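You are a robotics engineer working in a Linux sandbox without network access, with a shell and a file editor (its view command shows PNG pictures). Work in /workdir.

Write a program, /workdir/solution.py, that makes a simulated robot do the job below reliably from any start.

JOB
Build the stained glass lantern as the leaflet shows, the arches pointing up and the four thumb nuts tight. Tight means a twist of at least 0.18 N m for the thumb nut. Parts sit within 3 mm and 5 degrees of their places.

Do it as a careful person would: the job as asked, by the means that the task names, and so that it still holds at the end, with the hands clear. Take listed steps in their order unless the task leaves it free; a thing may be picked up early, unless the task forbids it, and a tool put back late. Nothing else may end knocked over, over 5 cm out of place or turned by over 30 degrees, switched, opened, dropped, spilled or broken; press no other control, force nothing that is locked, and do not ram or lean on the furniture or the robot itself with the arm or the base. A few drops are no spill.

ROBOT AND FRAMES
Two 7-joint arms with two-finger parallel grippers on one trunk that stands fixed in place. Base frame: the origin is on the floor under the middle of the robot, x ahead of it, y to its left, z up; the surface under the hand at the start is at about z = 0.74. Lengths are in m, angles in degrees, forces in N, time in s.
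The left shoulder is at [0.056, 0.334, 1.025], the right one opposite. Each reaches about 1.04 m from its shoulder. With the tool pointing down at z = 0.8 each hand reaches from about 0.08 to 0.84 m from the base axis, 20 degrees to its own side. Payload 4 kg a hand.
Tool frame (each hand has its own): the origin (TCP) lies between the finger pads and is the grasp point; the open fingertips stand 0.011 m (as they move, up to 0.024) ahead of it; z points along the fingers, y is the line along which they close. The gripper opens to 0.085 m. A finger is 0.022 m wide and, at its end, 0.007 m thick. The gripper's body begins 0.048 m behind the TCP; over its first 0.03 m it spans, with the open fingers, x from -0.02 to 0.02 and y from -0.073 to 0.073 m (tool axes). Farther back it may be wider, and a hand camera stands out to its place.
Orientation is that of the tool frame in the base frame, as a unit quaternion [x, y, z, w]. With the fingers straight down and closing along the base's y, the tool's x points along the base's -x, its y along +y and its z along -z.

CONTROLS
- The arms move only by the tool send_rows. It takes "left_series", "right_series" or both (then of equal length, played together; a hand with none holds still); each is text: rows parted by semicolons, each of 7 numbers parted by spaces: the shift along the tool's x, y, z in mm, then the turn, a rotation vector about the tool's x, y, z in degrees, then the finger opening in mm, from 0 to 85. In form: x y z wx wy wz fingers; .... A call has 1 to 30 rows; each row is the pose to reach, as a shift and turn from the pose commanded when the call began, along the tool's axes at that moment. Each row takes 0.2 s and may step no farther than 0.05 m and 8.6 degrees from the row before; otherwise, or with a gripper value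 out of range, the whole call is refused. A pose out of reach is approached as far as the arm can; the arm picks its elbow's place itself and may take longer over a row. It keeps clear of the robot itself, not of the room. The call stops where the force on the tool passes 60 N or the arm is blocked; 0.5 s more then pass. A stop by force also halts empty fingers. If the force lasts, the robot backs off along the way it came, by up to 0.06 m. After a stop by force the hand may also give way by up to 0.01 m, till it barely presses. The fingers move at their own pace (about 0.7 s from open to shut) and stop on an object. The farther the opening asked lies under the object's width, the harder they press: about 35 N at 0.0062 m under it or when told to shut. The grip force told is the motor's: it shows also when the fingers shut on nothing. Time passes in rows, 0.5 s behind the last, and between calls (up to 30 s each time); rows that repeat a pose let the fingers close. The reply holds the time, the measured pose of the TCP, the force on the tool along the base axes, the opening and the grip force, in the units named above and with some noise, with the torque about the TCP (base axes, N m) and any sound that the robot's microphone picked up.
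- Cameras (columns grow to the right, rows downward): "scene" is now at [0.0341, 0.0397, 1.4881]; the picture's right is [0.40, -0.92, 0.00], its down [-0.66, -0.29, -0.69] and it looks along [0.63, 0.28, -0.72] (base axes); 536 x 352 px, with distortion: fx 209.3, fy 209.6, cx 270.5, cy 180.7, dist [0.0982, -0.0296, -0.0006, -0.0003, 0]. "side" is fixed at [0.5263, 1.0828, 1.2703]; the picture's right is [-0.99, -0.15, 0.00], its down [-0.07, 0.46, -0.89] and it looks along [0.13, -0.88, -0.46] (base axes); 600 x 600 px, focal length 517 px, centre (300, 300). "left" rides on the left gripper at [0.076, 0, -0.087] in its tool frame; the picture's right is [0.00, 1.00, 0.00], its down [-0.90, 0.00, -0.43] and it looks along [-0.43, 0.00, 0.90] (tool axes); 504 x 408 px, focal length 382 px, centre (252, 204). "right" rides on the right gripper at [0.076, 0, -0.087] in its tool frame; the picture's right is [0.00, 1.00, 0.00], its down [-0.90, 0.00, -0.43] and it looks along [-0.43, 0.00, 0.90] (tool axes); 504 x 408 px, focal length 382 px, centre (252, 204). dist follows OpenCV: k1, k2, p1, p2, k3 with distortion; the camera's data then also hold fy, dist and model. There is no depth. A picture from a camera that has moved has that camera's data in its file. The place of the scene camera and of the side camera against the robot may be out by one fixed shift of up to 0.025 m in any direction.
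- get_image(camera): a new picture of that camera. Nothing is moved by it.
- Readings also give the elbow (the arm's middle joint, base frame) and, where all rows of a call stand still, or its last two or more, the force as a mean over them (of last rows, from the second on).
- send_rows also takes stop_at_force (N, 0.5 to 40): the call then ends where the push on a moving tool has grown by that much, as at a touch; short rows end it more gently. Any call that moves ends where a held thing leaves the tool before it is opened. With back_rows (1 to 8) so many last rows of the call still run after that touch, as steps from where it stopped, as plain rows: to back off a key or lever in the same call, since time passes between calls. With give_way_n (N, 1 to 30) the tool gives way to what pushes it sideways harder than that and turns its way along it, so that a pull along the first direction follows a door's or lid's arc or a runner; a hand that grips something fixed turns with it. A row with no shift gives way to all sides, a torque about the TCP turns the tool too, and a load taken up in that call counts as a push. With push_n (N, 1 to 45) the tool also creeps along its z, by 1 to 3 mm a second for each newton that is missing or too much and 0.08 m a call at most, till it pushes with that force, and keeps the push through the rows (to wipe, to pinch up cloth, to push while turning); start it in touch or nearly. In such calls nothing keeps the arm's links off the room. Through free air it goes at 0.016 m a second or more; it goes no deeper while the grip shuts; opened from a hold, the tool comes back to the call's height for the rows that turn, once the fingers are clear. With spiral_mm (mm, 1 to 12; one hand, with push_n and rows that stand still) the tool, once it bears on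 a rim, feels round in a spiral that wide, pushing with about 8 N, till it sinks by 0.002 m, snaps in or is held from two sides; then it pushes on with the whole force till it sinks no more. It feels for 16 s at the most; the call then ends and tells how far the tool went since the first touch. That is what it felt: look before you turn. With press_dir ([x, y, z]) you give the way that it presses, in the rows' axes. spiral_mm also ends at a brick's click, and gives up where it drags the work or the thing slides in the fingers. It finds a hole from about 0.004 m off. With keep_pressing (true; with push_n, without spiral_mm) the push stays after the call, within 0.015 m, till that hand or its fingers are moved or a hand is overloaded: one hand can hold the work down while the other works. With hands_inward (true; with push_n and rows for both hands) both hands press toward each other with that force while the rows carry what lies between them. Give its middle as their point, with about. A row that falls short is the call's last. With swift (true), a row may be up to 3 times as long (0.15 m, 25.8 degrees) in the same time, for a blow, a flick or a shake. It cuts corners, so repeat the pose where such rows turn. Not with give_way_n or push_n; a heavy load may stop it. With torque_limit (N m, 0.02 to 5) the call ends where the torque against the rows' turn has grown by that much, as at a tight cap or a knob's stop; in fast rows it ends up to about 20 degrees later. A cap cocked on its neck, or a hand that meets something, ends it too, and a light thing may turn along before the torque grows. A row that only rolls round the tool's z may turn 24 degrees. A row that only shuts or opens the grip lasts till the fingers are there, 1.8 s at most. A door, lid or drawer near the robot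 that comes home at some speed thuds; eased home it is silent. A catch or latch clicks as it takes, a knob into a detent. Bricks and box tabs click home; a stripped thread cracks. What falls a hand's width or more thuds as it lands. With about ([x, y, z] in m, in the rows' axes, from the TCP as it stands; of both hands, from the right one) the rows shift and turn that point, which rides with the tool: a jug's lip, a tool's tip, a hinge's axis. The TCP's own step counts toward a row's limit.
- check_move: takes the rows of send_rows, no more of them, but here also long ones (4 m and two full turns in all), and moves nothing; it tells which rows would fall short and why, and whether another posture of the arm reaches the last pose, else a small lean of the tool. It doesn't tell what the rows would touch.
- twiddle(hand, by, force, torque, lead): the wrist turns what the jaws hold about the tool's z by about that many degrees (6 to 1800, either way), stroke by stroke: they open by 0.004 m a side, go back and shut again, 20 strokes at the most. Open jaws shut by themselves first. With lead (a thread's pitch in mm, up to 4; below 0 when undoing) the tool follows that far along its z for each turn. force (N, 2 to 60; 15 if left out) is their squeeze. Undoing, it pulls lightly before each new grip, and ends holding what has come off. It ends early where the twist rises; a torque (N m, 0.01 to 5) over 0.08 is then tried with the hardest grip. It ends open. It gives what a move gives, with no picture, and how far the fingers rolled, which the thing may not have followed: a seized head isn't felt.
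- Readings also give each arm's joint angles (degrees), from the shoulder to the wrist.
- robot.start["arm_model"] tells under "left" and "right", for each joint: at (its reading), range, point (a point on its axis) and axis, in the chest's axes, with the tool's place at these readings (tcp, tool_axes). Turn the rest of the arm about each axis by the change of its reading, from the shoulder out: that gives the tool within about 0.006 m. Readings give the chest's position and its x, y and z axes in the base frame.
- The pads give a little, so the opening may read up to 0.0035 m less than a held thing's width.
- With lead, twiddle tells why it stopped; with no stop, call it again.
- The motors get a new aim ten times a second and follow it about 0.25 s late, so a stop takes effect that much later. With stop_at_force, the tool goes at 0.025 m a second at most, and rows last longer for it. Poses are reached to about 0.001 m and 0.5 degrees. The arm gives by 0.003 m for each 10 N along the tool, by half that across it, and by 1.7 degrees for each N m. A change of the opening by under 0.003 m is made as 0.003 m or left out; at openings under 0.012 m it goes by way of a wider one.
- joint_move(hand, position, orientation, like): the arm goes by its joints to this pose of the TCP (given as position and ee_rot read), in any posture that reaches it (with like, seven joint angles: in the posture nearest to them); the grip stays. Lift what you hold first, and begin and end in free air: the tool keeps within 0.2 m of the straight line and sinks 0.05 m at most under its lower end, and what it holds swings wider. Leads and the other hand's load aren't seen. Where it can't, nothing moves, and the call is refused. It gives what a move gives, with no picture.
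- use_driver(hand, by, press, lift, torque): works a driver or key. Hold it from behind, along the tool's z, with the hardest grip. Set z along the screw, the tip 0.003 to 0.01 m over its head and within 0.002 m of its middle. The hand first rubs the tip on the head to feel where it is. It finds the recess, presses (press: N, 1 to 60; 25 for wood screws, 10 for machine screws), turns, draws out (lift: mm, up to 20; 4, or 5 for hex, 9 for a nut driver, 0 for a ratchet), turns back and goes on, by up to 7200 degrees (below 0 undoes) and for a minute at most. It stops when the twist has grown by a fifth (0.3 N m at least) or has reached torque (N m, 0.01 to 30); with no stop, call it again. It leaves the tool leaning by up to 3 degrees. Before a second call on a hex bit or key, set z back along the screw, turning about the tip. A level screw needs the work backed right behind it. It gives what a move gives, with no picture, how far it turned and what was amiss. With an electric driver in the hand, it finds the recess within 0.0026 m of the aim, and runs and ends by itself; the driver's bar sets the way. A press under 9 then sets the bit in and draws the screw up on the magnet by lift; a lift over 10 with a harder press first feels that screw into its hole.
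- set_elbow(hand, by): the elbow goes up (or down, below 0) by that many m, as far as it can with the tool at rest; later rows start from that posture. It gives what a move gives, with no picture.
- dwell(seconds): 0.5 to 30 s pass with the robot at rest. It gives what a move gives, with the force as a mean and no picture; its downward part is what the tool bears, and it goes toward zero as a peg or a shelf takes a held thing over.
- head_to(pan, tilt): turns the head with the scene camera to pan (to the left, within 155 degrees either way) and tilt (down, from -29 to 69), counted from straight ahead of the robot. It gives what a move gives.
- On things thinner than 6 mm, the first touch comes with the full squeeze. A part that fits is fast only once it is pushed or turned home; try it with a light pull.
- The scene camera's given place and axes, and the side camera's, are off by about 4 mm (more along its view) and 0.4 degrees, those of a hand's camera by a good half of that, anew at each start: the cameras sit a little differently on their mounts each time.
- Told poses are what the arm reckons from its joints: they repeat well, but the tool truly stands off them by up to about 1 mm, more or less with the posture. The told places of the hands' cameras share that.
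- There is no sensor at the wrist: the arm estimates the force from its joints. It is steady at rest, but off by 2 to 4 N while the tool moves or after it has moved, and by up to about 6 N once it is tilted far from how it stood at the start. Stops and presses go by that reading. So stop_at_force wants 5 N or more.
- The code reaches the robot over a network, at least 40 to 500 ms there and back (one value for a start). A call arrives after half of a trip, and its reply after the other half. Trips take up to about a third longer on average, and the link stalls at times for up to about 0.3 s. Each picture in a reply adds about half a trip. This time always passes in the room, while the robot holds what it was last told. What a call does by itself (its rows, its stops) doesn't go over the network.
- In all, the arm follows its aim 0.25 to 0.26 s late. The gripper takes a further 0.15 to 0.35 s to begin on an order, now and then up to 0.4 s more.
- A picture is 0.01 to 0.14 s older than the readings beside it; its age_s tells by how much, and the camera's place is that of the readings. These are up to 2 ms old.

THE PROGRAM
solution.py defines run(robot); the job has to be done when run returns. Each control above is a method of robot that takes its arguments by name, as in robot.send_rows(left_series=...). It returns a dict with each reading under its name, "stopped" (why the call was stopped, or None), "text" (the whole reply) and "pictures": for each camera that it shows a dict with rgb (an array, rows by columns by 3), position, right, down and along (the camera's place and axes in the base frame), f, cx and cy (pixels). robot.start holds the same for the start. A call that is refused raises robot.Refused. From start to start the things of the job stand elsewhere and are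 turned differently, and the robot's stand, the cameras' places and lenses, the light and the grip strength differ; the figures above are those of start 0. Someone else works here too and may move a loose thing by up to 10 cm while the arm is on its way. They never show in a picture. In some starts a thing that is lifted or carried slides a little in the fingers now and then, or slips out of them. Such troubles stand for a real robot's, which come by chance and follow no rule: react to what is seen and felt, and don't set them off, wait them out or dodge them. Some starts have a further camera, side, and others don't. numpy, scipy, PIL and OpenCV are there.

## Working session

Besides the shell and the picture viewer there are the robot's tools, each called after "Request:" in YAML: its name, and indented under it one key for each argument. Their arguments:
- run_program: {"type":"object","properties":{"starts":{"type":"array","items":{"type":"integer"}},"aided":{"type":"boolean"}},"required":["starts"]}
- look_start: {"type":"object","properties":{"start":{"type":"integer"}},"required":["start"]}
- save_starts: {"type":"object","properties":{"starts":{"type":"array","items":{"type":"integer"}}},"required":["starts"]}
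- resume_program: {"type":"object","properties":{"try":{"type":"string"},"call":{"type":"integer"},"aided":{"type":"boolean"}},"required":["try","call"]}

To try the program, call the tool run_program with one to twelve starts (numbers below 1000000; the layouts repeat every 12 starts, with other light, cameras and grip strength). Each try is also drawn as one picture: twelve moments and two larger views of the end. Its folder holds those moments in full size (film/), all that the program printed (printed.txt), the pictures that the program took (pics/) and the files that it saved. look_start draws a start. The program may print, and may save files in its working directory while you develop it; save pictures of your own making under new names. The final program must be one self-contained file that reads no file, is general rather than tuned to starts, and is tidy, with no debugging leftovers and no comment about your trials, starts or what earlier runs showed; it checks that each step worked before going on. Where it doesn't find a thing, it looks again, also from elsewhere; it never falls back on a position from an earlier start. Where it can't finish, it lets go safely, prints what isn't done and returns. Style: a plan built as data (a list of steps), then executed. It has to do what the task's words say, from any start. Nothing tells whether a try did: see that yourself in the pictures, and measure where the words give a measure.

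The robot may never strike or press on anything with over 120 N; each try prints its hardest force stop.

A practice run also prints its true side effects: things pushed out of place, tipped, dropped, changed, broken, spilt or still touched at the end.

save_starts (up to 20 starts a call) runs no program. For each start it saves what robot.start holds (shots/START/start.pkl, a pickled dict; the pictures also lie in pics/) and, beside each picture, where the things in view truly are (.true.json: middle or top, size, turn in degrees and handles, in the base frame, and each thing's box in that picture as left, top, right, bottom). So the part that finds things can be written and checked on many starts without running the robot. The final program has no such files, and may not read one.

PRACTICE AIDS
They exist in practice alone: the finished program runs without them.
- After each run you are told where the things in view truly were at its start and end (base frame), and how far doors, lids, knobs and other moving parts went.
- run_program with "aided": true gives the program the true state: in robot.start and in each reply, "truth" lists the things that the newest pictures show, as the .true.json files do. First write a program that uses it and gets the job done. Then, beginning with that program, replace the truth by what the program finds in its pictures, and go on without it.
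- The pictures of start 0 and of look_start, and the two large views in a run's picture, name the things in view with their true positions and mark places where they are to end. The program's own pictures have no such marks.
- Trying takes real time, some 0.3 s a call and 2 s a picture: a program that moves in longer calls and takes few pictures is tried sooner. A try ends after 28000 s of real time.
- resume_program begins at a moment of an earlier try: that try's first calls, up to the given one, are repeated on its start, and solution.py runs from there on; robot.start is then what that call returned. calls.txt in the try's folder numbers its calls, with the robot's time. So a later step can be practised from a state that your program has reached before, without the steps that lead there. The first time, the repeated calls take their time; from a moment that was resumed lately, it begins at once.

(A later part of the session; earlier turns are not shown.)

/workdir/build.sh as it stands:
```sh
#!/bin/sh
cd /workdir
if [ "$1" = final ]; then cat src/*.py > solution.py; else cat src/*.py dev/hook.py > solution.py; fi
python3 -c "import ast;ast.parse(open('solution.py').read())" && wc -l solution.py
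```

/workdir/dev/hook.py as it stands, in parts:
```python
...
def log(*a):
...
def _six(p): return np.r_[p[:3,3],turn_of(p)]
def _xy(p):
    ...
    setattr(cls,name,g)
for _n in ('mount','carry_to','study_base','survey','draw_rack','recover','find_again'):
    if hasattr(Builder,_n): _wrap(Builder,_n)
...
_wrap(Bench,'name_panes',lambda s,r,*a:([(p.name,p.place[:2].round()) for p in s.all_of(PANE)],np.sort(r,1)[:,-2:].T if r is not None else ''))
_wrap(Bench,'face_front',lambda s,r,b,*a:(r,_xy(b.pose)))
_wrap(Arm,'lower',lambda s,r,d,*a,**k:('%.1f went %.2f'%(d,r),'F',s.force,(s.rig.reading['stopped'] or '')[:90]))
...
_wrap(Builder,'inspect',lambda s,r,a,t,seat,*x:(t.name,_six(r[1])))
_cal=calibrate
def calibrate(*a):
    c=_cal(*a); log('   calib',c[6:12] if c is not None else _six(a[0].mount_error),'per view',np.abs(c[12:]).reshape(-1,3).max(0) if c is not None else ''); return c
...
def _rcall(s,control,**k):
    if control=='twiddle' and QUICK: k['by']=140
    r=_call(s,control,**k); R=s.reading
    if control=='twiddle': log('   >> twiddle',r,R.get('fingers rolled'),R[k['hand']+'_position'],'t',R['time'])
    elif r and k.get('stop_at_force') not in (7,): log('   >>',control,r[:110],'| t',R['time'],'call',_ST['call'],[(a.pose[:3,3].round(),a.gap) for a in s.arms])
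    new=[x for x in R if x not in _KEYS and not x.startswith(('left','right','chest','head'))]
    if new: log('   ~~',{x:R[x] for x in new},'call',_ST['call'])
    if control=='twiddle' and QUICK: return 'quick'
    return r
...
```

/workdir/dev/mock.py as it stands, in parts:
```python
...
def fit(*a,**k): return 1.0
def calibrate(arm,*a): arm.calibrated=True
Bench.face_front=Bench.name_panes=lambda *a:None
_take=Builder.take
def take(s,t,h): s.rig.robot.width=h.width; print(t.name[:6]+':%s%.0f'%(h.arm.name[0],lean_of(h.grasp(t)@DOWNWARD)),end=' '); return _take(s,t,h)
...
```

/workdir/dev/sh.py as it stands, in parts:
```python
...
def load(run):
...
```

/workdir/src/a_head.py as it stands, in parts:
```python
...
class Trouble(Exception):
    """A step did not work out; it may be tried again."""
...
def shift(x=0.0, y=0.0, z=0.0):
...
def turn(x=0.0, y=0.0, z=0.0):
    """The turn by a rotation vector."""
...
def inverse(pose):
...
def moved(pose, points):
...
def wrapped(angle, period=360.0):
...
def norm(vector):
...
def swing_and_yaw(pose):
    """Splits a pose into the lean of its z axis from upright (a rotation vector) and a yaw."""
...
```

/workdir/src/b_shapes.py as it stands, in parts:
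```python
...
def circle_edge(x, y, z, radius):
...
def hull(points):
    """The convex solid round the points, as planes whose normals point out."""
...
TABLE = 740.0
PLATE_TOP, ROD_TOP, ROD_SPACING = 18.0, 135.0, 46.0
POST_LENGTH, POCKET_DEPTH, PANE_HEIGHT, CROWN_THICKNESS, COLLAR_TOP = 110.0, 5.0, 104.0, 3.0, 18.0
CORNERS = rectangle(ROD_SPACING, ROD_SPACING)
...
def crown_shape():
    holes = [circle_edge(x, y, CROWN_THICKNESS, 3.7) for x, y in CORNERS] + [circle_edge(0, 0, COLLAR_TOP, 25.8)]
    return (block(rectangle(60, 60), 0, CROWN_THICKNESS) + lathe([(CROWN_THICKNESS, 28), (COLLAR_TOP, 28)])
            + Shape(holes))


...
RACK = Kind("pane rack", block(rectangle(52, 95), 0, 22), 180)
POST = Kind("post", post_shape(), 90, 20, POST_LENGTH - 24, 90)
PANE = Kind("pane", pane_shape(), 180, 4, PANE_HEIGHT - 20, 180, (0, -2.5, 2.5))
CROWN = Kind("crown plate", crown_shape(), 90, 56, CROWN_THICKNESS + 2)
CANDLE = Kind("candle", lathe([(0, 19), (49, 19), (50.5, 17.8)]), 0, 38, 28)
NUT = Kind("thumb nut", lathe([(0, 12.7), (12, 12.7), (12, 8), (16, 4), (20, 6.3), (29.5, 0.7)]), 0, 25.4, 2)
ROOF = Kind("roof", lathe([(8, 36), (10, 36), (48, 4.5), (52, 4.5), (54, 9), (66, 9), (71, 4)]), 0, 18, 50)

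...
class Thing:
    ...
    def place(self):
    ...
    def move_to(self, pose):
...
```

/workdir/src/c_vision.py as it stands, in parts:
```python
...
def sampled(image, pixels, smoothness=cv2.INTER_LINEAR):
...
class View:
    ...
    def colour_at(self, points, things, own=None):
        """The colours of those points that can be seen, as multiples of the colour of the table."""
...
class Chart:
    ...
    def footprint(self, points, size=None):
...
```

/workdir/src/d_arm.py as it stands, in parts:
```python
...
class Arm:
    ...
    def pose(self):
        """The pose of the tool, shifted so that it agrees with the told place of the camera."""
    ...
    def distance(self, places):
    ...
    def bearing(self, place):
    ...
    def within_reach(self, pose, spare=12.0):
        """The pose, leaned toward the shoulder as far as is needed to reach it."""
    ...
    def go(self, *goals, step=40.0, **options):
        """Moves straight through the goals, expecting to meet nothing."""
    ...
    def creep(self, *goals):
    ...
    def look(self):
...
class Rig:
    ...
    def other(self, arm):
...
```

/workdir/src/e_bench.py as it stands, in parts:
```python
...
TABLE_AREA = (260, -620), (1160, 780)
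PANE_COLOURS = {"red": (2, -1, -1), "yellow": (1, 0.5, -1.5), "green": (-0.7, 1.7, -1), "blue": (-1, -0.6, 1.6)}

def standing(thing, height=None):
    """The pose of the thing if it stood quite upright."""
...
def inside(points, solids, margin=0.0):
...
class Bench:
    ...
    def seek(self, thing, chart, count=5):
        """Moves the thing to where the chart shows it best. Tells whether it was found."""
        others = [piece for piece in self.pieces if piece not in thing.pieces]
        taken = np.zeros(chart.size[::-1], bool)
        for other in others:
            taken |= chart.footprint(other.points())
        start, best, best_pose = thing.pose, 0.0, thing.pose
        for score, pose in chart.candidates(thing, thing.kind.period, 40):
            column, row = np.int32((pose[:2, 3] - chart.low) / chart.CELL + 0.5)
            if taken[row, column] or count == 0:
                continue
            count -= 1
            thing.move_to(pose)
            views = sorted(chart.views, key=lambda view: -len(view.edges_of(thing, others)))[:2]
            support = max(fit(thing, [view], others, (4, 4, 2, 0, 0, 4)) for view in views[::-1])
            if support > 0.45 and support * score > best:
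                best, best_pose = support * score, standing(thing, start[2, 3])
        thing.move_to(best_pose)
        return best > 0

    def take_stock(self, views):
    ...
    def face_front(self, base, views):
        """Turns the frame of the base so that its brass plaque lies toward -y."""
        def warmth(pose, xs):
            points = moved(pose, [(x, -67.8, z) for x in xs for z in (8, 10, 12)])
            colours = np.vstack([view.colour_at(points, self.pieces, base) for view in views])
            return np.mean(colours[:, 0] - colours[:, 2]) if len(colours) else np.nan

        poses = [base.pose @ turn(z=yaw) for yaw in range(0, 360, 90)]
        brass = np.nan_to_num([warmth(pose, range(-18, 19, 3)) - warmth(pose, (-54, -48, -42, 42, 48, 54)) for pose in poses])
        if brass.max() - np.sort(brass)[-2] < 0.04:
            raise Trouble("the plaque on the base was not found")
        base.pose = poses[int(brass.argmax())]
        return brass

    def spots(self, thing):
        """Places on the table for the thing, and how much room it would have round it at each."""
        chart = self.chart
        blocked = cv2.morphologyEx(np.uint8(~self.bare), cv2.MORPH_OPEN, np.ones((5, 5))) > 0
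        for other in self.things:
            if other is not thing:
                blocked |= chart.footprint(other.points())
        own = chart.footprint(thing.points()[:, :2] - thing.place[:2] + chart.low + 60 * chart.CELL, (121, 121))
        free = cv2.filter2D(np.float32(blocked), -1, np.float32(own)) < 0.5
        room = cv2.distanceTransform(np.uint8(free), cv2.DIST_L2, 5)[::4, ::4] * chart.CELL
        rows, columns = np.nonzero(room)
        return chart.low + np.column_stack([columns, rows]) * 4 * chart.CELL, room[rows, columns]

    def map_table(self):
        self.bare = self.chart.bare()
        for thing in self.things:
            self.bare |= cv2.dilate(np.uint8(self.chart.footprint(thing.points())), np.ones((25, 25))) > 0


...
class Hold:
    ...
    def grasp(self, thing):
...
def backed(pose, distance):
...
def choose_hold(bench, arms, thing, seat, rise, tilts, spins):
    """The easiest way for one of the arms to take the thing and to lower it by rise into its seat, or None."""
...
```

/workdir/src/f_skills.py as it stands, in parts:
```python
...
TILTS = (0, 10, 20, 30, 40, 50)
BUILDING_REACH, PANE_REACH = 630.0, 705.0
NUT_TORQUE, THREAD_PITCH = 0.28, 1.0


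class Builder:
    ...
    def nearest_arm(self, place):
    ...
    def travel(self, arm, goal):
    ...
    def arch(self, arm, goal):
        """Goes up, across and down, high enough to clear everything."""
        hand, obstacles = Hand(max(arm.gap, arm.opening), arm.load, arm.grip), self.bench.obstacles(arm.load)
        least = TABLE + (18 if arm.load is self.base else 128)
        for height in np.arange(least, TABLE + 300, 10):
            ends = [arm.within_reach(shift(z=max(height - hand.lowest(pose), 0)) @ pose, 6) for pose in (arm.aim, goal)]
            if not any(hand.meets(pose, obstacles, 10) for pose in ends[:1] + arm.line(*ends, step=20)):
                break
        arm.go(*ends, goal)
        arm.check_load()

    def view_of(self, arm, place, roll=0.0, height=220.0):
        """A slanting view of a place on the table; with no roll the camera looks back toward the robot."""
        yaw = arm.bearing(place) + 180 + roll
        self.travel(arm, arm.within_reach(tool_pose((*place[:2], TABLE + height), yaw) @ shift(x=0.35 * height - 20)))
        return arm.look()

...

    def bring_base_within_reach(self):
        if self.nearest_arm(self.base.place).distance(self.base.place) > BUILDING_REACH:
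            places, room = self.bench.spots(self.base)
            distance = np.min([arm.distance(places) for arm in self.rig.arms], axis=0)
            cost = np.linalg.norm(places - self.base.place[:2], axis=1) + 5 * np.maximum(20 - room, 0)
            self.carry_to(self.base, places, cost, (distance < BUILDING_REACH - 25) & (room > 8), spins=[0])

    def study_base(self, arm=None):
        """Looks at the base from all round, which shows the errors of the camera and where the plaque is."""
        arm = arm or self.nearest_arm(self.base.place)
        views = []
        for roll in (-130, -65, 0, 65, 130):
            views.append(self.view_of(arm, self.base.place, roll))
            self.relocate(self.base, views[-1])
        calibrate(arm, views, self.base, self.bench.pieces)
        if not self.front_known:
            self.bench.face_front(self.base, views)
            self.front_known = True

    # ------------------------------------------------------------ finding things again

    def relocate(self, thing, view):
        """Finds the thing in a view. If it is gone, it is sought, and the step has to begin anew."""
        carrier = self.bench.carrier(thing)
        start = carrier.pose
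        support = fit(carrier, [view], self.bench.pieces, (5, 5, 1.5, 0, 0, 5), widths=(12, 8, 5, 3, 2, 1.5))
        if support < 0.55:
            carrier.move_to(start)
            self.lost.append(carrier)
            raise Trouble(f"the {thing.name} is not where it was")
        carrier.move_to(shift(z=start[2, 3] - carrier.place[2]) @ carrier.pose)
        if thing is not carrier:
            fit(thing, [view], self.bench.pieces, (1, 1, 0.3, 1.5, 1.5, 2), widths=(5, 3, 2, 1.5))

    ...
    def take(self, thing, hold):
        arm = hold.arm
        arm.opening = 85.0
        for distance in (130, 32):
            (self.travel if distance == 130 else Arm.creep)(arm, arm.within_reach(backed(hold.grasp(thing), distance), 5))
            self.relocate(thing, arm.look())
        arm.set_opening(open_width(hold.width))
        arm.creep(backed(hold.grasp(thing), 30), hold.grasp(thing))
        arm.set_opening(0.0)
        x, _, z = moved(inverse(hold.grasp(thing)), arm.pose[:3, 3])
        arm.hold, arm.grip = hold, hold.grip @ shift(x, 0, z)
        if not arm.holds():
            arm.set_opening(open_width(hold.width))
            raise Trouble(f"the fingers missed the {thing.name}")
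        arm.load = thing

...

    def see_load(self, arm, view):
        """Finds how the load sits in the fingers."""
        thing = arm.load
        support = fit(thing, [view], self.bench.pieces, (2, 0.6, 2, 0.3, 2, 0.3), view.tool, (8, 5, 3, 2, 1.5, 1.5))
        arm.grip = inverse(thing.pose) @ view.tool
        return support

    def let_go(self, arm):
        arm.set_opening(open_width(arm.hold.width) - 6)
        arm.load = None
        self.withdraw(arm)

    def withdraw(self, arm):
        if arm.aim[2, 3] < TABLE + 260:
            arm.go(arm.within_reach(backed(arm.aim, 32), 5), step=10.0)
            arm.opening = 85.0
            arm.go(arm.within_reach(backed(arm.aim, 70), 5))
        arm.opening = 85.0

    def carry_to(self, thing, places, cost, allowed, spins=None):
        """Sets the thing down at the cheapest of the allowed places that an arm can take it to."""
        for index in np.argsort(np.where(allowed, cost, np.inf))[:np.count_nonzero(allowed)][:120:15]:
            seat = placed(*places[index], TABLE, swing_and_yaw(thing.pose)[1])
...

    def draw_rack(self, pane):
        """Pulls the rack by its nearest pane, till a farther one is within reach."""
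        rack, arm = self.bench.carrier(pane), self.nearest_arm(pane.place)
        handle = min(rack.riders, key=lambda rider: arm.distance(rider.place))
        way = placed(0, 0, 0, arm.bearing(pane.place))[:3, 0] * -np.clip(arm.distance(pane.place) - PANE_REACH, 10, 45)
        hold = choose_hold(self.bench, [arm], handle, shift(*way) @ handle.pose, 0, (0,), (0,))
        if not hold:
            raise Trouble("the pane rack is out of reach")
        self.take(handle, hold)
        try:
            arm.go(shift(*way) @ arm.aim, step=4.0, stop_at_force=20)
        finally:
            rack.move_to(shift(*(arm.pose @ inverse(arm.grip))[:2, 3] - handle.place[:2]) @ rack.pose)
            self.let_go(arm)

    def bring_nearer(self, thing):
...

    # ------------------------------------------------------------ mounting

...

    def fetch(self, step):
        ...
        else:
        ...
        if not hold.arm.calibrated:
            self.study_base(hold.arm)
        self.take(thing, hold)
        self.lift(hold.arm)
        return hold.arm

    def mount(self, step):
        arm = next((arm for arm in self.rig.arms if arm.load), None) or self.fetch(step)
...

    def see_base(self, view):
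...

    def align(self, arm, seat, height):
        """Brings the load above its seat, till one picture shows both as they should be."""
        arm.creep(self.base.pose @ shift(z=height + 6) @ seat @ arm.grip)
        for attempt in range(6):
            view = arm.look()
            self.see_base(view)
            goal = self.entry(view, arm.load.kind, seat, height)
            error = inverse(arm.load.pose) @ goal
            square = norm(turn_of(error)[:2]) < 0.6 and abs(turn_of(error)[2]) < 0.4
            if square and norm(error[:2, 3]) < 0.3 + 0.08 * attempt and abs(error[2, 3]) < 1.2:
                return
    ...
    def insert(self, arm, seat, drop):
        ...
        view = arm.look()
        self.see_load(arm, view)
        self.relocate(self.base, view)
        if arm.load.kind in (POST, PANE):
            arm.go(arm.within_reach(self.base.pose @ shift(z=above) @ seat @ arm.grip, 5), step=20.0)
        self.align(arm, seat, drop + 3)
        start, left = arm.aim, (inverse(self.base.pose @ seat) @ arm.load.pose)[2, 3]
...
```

View /workdir/v/m.png

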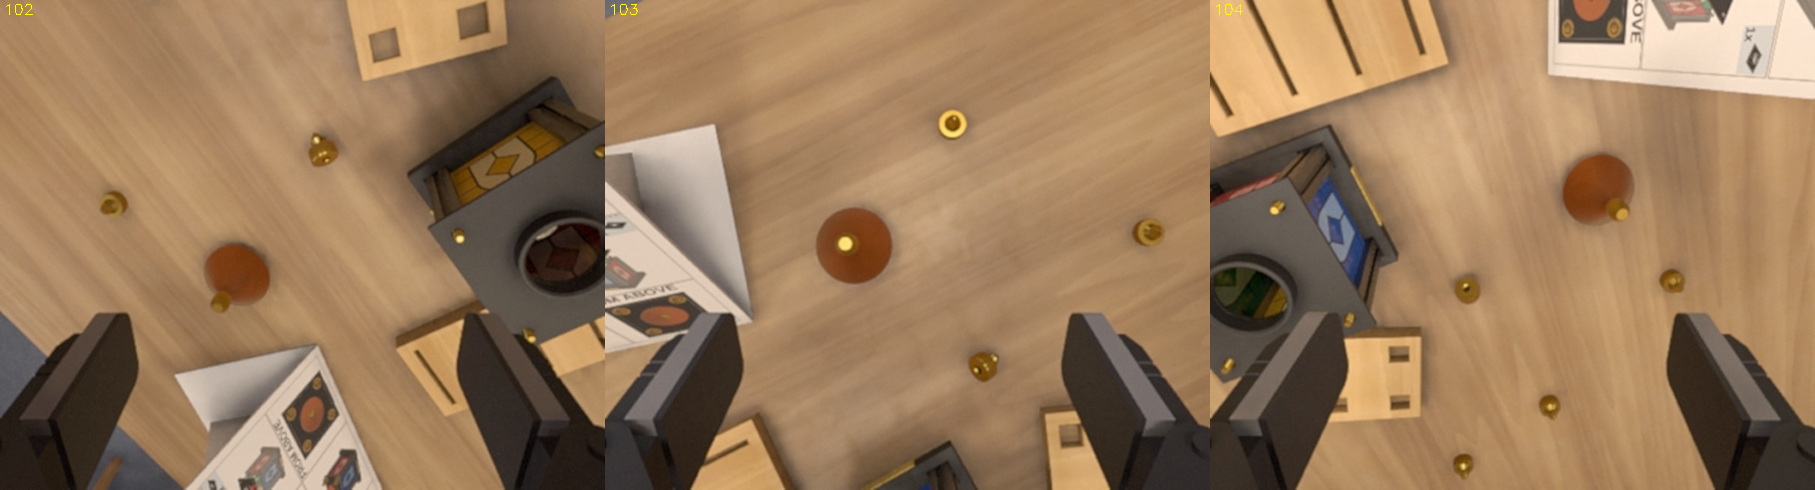

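```bash
cd /workdir && cp -r src src_013 && python3 - <<'E'
import re
def sub(f,a,b,n=1):
    s=open(f).read(); assert s.count(a)>=1,(f,a); open(f,'w').write(s.replace(a,b) if n==0 else s.replace(a,b,n))
f='src/b_shapes.py'
sub(f,"110.0, 5.0, 104.0, 3.0, 18.0","110.0, 5.0, 104.0, 4.0, 18.0")
sub(f,"[circle_edge(x, y, CROWN_THICKNESS, 3.7) for x, y in CORNERS] + [circle_edge(0, 0, COLLAR_TOP, 25.8)]","[circle_edge(x, y, CROWN_THICKNESS, 3.75) for x, y in CORNERS] + [circle_edge(0, 0, COLLAR_TOP - 2, 25)]")
sub(f,"POST_LENGTH - 24, 90)","POST_LENGTH - 38, 90)")
sub(f,"PANE_HEIGHT - 20, 180","PANE_HEIGHT - 36, 180")
sub(f,"0, 38, 28)","0, 38, 16)")
sub(f,"0, 18, 50)","0, 18, 46)")
sub(f,"0, 25.4, 2)","0, 25.4, 1.5)")

f='src/c_vision.py'
sub(f,'''def calibrate(''','''def best_fit(thing, views, others, guesses, **options):
    """Fits from each of the guesses and keeps the best."""
    start, best, best_pose = thing.pose, 0.0, thing.pose
    for guess in guesses:
        support = fit(thing, views, others, guess=guess, **options)
        if support > best:
            best, best_pose = support, thing.pose
        thing.move_to(start)
    thing.move_to(best_pose)
    return best


def calibrate(''')

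f='src/e_bench.py'
sub(f,'''                best, best_pose = support * score, standing(thing, start[2, 3])
        thing.move_to(best_pose)
''','''                best, best_pose = support * score, standing(thing, start[2, 3])
        yaw = swing_and_yaw(inverse(start) @ best_pose)[1]
        thing.move_to(best_pose @ turn(z=wrapped(yaw, thing.kind.period or 360) - yaw))
''')
sub(f,'''            colours = np.vstack([view.colour_at(points, self.pieces, base) for view in views])
''','''            colours = np.vstack([np.empty((0, 3))] + [view.colour_at(points, self.pieces, base) for view in views
                                                      if moved(inverse(pose), view.eye)[1] < -100])
''')
sub(f,'''        """Turns the frame of the base so that its brass plaque lies toward -y."""''','''        """Turns the frame of the base so that its brass plaque lies toward -y. Tells whether that was seen."""''')
sub(f,'''        if brass.max() - np.sort(brass)[-2] < 0.04:
            raise Trouble("the plaque on the base was not found")
        base.pose = poses[int(brass.argmax())]
        return brass
''','''        base.pose = poses[int(brass.argmax())]
        self.brass = brass
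        return brass.max() - np.sort(brass)[-2] > 0.08
''')
s=open(f).read()
a=s.index("    def spots(self, thing):"); b=s.index("    def map_table")
s=s[:a]+'''    def room_for(self, thing, spared=(), kept_free=()):
        """A map of how much room the thing would have round it at each place on the table."""
        chart = self.chart
        blocked = cv2.morphologyEx(np.uint8(~self.bare), cv2.MORPH_OPEN, np.ones((5, 5))) > 0
        for points in [other.points() for other in self.things if other not in (thing, *spared)] + list(kept_free):
            blocked |= chart.footprint(points)
        own = chart.footprint(thing.points()[:, :2] - thing.place[:2] + chart.low + 60 * chart.CELL, (121, 121))
        free = cv2.filter2D(np.float32(blocked), -1, np.float32(own)) < 0.5
        room = cv2.distanceTransform(np.uint8(free), cv2.DIST_L2, 5) * chart.CELL
        return lambda places: sampled(room, (places - chart.low) / chart.CELL)

'''+s[b:]
s=s.replace('''PANE_COLOURS =''','''SPOTS = np.mgrid[300:860:8, -500:620:8].reshape(2, -1).T.astype(float)
PANE_COLOURS =''',1)
open(f,'w').write(s)

f='src/f_skills.py'
sub(f,"least = TABLE + (18 if arm.load is self.base else 128)\n        for height in np.arange(least, TABLE + 300, 10):","for height in np.arange(TABLE + 128, TABLE + 300, 10):")
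sub(f,'''    def view_of(self, arm, place, roll=0.0, height=220.0):''','''    def view_of(self, arm, place, roll=0.0, height=220.0, slant=0.35):''')
sub(f,"shift(x=0.35 * height - 20)","shift(x=slant * height - 20)")
s=open(f).read()
a=s.index("    def bring_base_within_reach"); b=s.index("    def study_base")
s=s[:a]+'''    def bring_base_within_reach(self):
        """Draws the base over the table, if it stands too far off for the hands to turn all its nuts."""
        base = self.base
        if self.nearest_arm(base.place).distance(base.place) < BUILDING_REACH:
            return
        paths = base.place[:2] + (SPOTS - base.place[:2])[:, None] * np.linspace(0.2, 1, 9)[:, None]
        loose = [thing for thing in self.bench.things if thing.kind in (NUT, CANDLE, ROOF, CROWN)]
        room, room_if_cleared = (self.bench.room_for(base, spared)(paths).min(1) for spared in ([], loose))
        beyond = np.min([arm.distance(SPOTS) for arm in self.rig.arms], axis=0) - (BUILDING_REACH - 12)
        cost = (np.linalg.norm(SPOTS - base.place[:2], axis=1) + 20 * np.maximum(beyond, 0)
                + 5 * np.maximum(18 - room, 0) + 400 * (room < 7) + 1e6 * (room_if_cleared < 7))
        way = np.append(SPOTS[cost.argmin()] - base.place[:2], 0)
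        swept = np.vstack([base.points(), base.points() + way])
        for thing in loose:
            if inside(thing.points(), [hull(swept)], 5):
                self.bring_nearer(thing, [swept])
        self.draw(base, way)

'''+s[b:]
s=s.replace('''        if not self.front_known:
            self.bench.face_front(self.base, views)
            self.front_known = True
''','''        self.front_known = self.front_known or self.bench.face_front(self.base, views)
        for roll in (-138, 138, -90, 90, 0):
            if not self.front_known:
                views.append(self.view_of(arm, self.base.place, roll, slant=1.0))
                self.front_known = self.bench.face_front(self.base, views)
        if not self.front_known:
            raise Trouble("the plaque on the base cannot be seen")
''')
s=s.replace('''    def relocate(self, thing, view):''','''    def relocate(self, thing, view, least=0.55):''').replace("if support < 0.55:","if support < least:")
a=s.index("    def see_load"); b=s.index("    def let_go")
s=s[:a]+'''    def see_load(self, arm, view):
        """Finds how the load sits in the fingers, where it may have slid or swung."""
        thing, others = arm.load, self.bench.pieces
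        start = thing.pose
        support = fit(thing, [view], others, SNUG, view.tool, (8, 5, 3, 2, 1.5, 1.5))
        if support < 0.85:
            slid = Thing(thing.kind, start, thing.name)
            guesses = [(*-depth * view.tool[2, :3], across, along, 0)
                       for depth in range(0, 33, 8) for across in (0, -8, 8) for along in (0, -10, 10)]
            snug = thing.pose
            thing.pose = start
            if best_fit(thing, [view], others, guesses, spread=(5, 1, 10, 4, 6, 4), frame=view.tool,
                        widths=(16, 10, 6, 3, 2, 1.5)) > support + 0.1:
                support = fit(thing, [view], others, SNUG, view.tool, (3, 2, 1.5))
            else:
                thing.pose = snug
        if support < 0.35:
            raise Trouble(f"it cannot be seen how the {thing.name} is held")
        arm.grip = inverse(thing.pose) @ view.tool
        return support

'''.replace("            slid = Thing(thing.kind, start, thing.name)\n","")+s[b:]
s=s.replace("NUT_TORQUE, THREAD_PITCH = 0.28, 1.0\n","NUT_TORQUE, THREAD_PITCH = 0.28, 1.0\nSNUG = (2, 0.6, 2, 0.3, 2, 0.3)\n")
a=s.index("    def draw_rack"); b=s.index("    # ------------------------------------------------------------ mounting")
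s=s[:a]+'''    def draw(self, handle, way):
        """Grips the handle and draws it over the table, with whatever it stands in."""
        carrier = self.bench.carrier(handle)
        hold = choose_hold(self.bench, self.rig.arms, handle, shift(*way) @ handle.pose, 0, TILTS, (0,))
        if not hold:
            raise Trouble(f"the {carrier.name} is out of reach")
        arm = hold.arm
        self.take(handle, hold)
        try:
            arm.go(shift(*way) @ arm.aim, step=4.0, stop_at_force=35)
        finally:
            carrier.move_to(shift(*(arm.pose @ inverse(arm.grip))[:2, 3] - handle.place[:2]) @ carrier.pose)
            self.let_go(arm)

    def bring_nearer(self, thing, kept_free=()):
        if thing.kind is PANE:
            arm = self.nearest_arm(thing.place)
            handle = min(self.bench.carrier(thing).riders, key=lambda rider: arm.distance(rider.place))
            length = np.clip(arm.distance(thing.place) - PANE_REACH, 10, 45)
            return self.draw(handle, turn(z=arm.bearing(thing.place))[:3, 0] * -length)
        room = self.bench.room_for(thing, kept_free=kept_free)(SPOTS)
        cost = np.linalg.norm(SPOTS - thing.place[:2], axis=1) + 3 * np.maximum(45 - room, 0)
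        self.carry_to(thing, SPOTS, cost, (self.nearest_arm(self.base.place).distance(SPOTS) < 660) & (room > 25))

'''+s[b:]
s=s.replace('''            self.study_base(hold.arm)
        self.take(thing, hold)
''','''            self.study_base(hold.arm)
        if thing.kind is CROWN:
            self.sight_rods(hold.arm, shift(z=step.drop + 22) @ step.seat @ hold.spin @ hold.grip)
        self.take(thing, hold)
''')
s=s.replace('''    def mount(self, step):''','''    def sight_rods(self, arm, tool):
        """The crown plate will hide the base, so the empty hand measures it first from the same place."""
        self.travel(arm, arm.within_reach(self.base.pose @ tool, 5))
        view = arm.look()
        self.relocate(self.base, view)
        self.see_base(view)

    def mount(self, step):''')
s=s.replace('''        for attempt in range(6):
            view = arm.look()
            self.see_base(view)
''','''        for attempt in range(6):
            view = arm.look()
            if fit(arm.load, [view], self.bench.pieces, (0,) * 6, widths=(1.5,)) < 0.7 * support:
                support = self.see_load(arm, view)
            if arm.load.kind is not CROWN:
                self.see_base(view)
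''').replace("def align(self, arm, seat, height):","def align(self, arm, seat, height, support):")
s=s.replace('''        self.see_load(arm, view)
        self.relocate(self.base, view)
        if arm.load.kind in (POST, PANE):
            arm.go(arm.within_reach(self.base.pose @ shift(z=above) @ seat @ arm.grip, 5), step=20.0)
        self.align(arm, seat, drop + 3)''','''        support = self.see_load(arm, view)
        if arm.load.kind is not CROWN:
            self.relocate(self.base, view, 0.3)
        arm.go(*[arm.within_reach(self.base.pose @ pose @ arm.grip, 5) for pose in (beside, shift(z=above) @ seat)], step=20.0)
        self.align(arm, seat, drop + 3, support)''')
open(f,'w').write(s)
f='dev/hook.py'
sub(f,"'draw_rack',","'draw','sight_rods',")
sub(f,"lambda s,r,b,*a:(r,_xy(b.pose)))","lambda s,r,b,*a:(r,s.brass,_xy(b.pose)))")
sub(f,"_cal=calibrate\n","""_bf=best_fit
def best_fit(thing,views,*a,**k):
    p0=thing.pose; _q=_ST.get('quiet'); _ST['quiet']=True; r=_bf(thing,views,*a,**k); _ST['quiet']=_q
    F=k.get('frame'); F=shift(*p0[:3,3]) if F is None else F
    if not _q: log('   best v%d'%views[0].n,thing.name,'%.2f'%r,'d',_six(inverse(F)@thing.pose@inverse(p0)@F))
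    return r
_cal=calibrate
""")
sub(f,"if x not in _KEYS and not x.startswith(('left','right','chest','head'))]","if x not in _KEYS and not x.startswith(('left','right','chest','head','stopped in'))]")
sub(f,"[(a.pose[:3,3].round(),a.gap) for a in s.arms])","[(a.pose[:3,3].round(),a.gap) for a in s.arms])\n    elif k.get('stop_at_force')==35: log('   drag',[(a.force,a.gap) for a in s.arms])")
E
sed -i 's/Bench.face_front=Bench.name_panes=lambda \*a:None/Bench.face_front=Bench.name_panes=lambda *a:True/' dev/mock.py; ./build.sh; for n in "0 5 6 7" "8 1 2 3" ; do python3 dev/mock.py $n & done; wait;  for n in "4 9" "10 11" ; do python3 dev/mock.py $n & done; wait
```

```text
1459 solution.py
8 base:l0 candle:r0 post:r10 post:r0 post:r0 post:r0 green :l20 yellow:l0 red pa:l0 blue p:l0 crown :l0 thumb :l0 thumb :l0 thumb :l30 thumb :r0 thumb :r30 thumb :r0 roof:r0 | t 838 calls 287 cpu 5
0 candle:l20 candle:l0 post:l0 post:l0 post:l0 post:l0 red pa:l0 green :l0 yellow:l0 red pa:l0 blue p:l0 crown :l0 thumb :l0 thumb :l0 thumb :l10 thumb :l0 thumb :l10 thumb :l0 roof:l0 | t 823 calls 293 cpu 5
5 base:l0 candle:l0 post:l0 post:l10 post:l10 post:l20 green :l0 yellow:l0 red pa:l0 blue p:l0 crown :l10 thumb :l0 thumb :l0 thumb :l0 thumb :l0 roof:l40 | t 739 calls 254 cpu 4
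1 candle:r30 candle:l0 post:l0 post:l0 post:l0 post:l10 green :l0 yellow:l0 red pa:l0 blue p:l0 crown :l0 thumb :l0 thumb :r0 thumb :r20 thumb :l0 thumb :r0 thumb :l0 roof:r0 | t 859 calls 293 cpu 5
6 base:l0 candle:l30 candle:l0 post:l0 post:l10 post:l10 post:l20 green :l0 yellow:l0 red pa:l0 blue p:l0 crown :l20 thumb :l0 thumb :r0 thumb :r10 thumb :l0 thumb :r50 thumb :l0 roof:r30 | t 863 calls 299 cpu 5
2 candle:l20 candle:l0 post:l0 post:l0 post:l0 post:l0 green :l0 yellow:l0 red pa:l0 blue p:l0 crown :l0 thumb :l0 thumb :l0 thumb :l0 thumb :l40 thumb :l0 roof:l10 | t 785 calls 272 cpu 4
7 base:l0 candle:r20 candle:l0 post:l0 post:l0 post:l10 post:l10 green :l0 yellow:l0 red pa:l0 blue p:l0 crown :l0 thumb :l0 thumb :l0 thumb :l0 thumb :l30 thumb :l0 roof:l20 | t 787 calls 278 cpu 4
3 candle:l50 candle:l0 post:l0 post:l0 post:l0 post:l0 green :l0 yellow:l0 red pa:l0 blue p:l0 crown :l0 thumb :l20 thumb :l0 thumb :r0 thumb :r0 thumb :r0 thumb :l0 roof:l20 | t 830 calls 287 cpu 5
4 candle:l0 post:l0 post:l10 post:l10 post:l20 green :l0 yellow:l0 red pa:l0 blue p:l0 crown :l10 thumb :l0 thumb :l0 thumb :r0 thumb :r0 roof:r20 | t 740 calls 252 cpu 4
10 candle:r0 post:l0 post:l0 post:l0 post:r0 green :l0 yellow:l0 red pa:l0 blue p:l0 crown :l0 thumb :l0 thumb :r0 thumb :r0 thumb :r30 thumb :l0 roof:l30 | t 790 calls 267 cpu 4
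9 candle:r0 post:l0 post:r0 post:r10 post:l0 green :l0 yellow:l0 red pa:l0 blue p:l0 crown :l0 thumb :r0 thumb :r0 thumb :r0 thumb :r30 thumb :l0 roof:r0 | t 790 calls 268 cpu 3
11 candle:l0 post:l0 post:l0 post:l10 post:l10 green :l0 yellow:l0 red pa:l0 blue p:l0 crown :l0 thumb :l0 thumb :r0 thumb :r0 thumb :l0 thumb :r40 thumb :l0 roof:l20 | t 811 calls 278 cpu 3
```

```bash
cd /workdir && python3 - <<'E'
f='src/f_skills.py'; s=open(f).read()
s=s.replace("for distance in (130, 32):","for distance in (130, 45):").replace("arm.creep(backed(hold.grasp(thing), 30), hold.grasp(thing))","arm.creep(backed(hold.grasp(thing), 42), hold.grasp(thing))")
s=s.replace("backed(arm.aim, 32), 5), step=10.0)","backed(arm.aim, 45), 5), step=10.0)").replace("backed(arm.aim, 70), 5))","backed(arm.aim, 57), 5))")
open(f,'w').write(s)
E
./build.sh
```

```text
1459 solution.py
```

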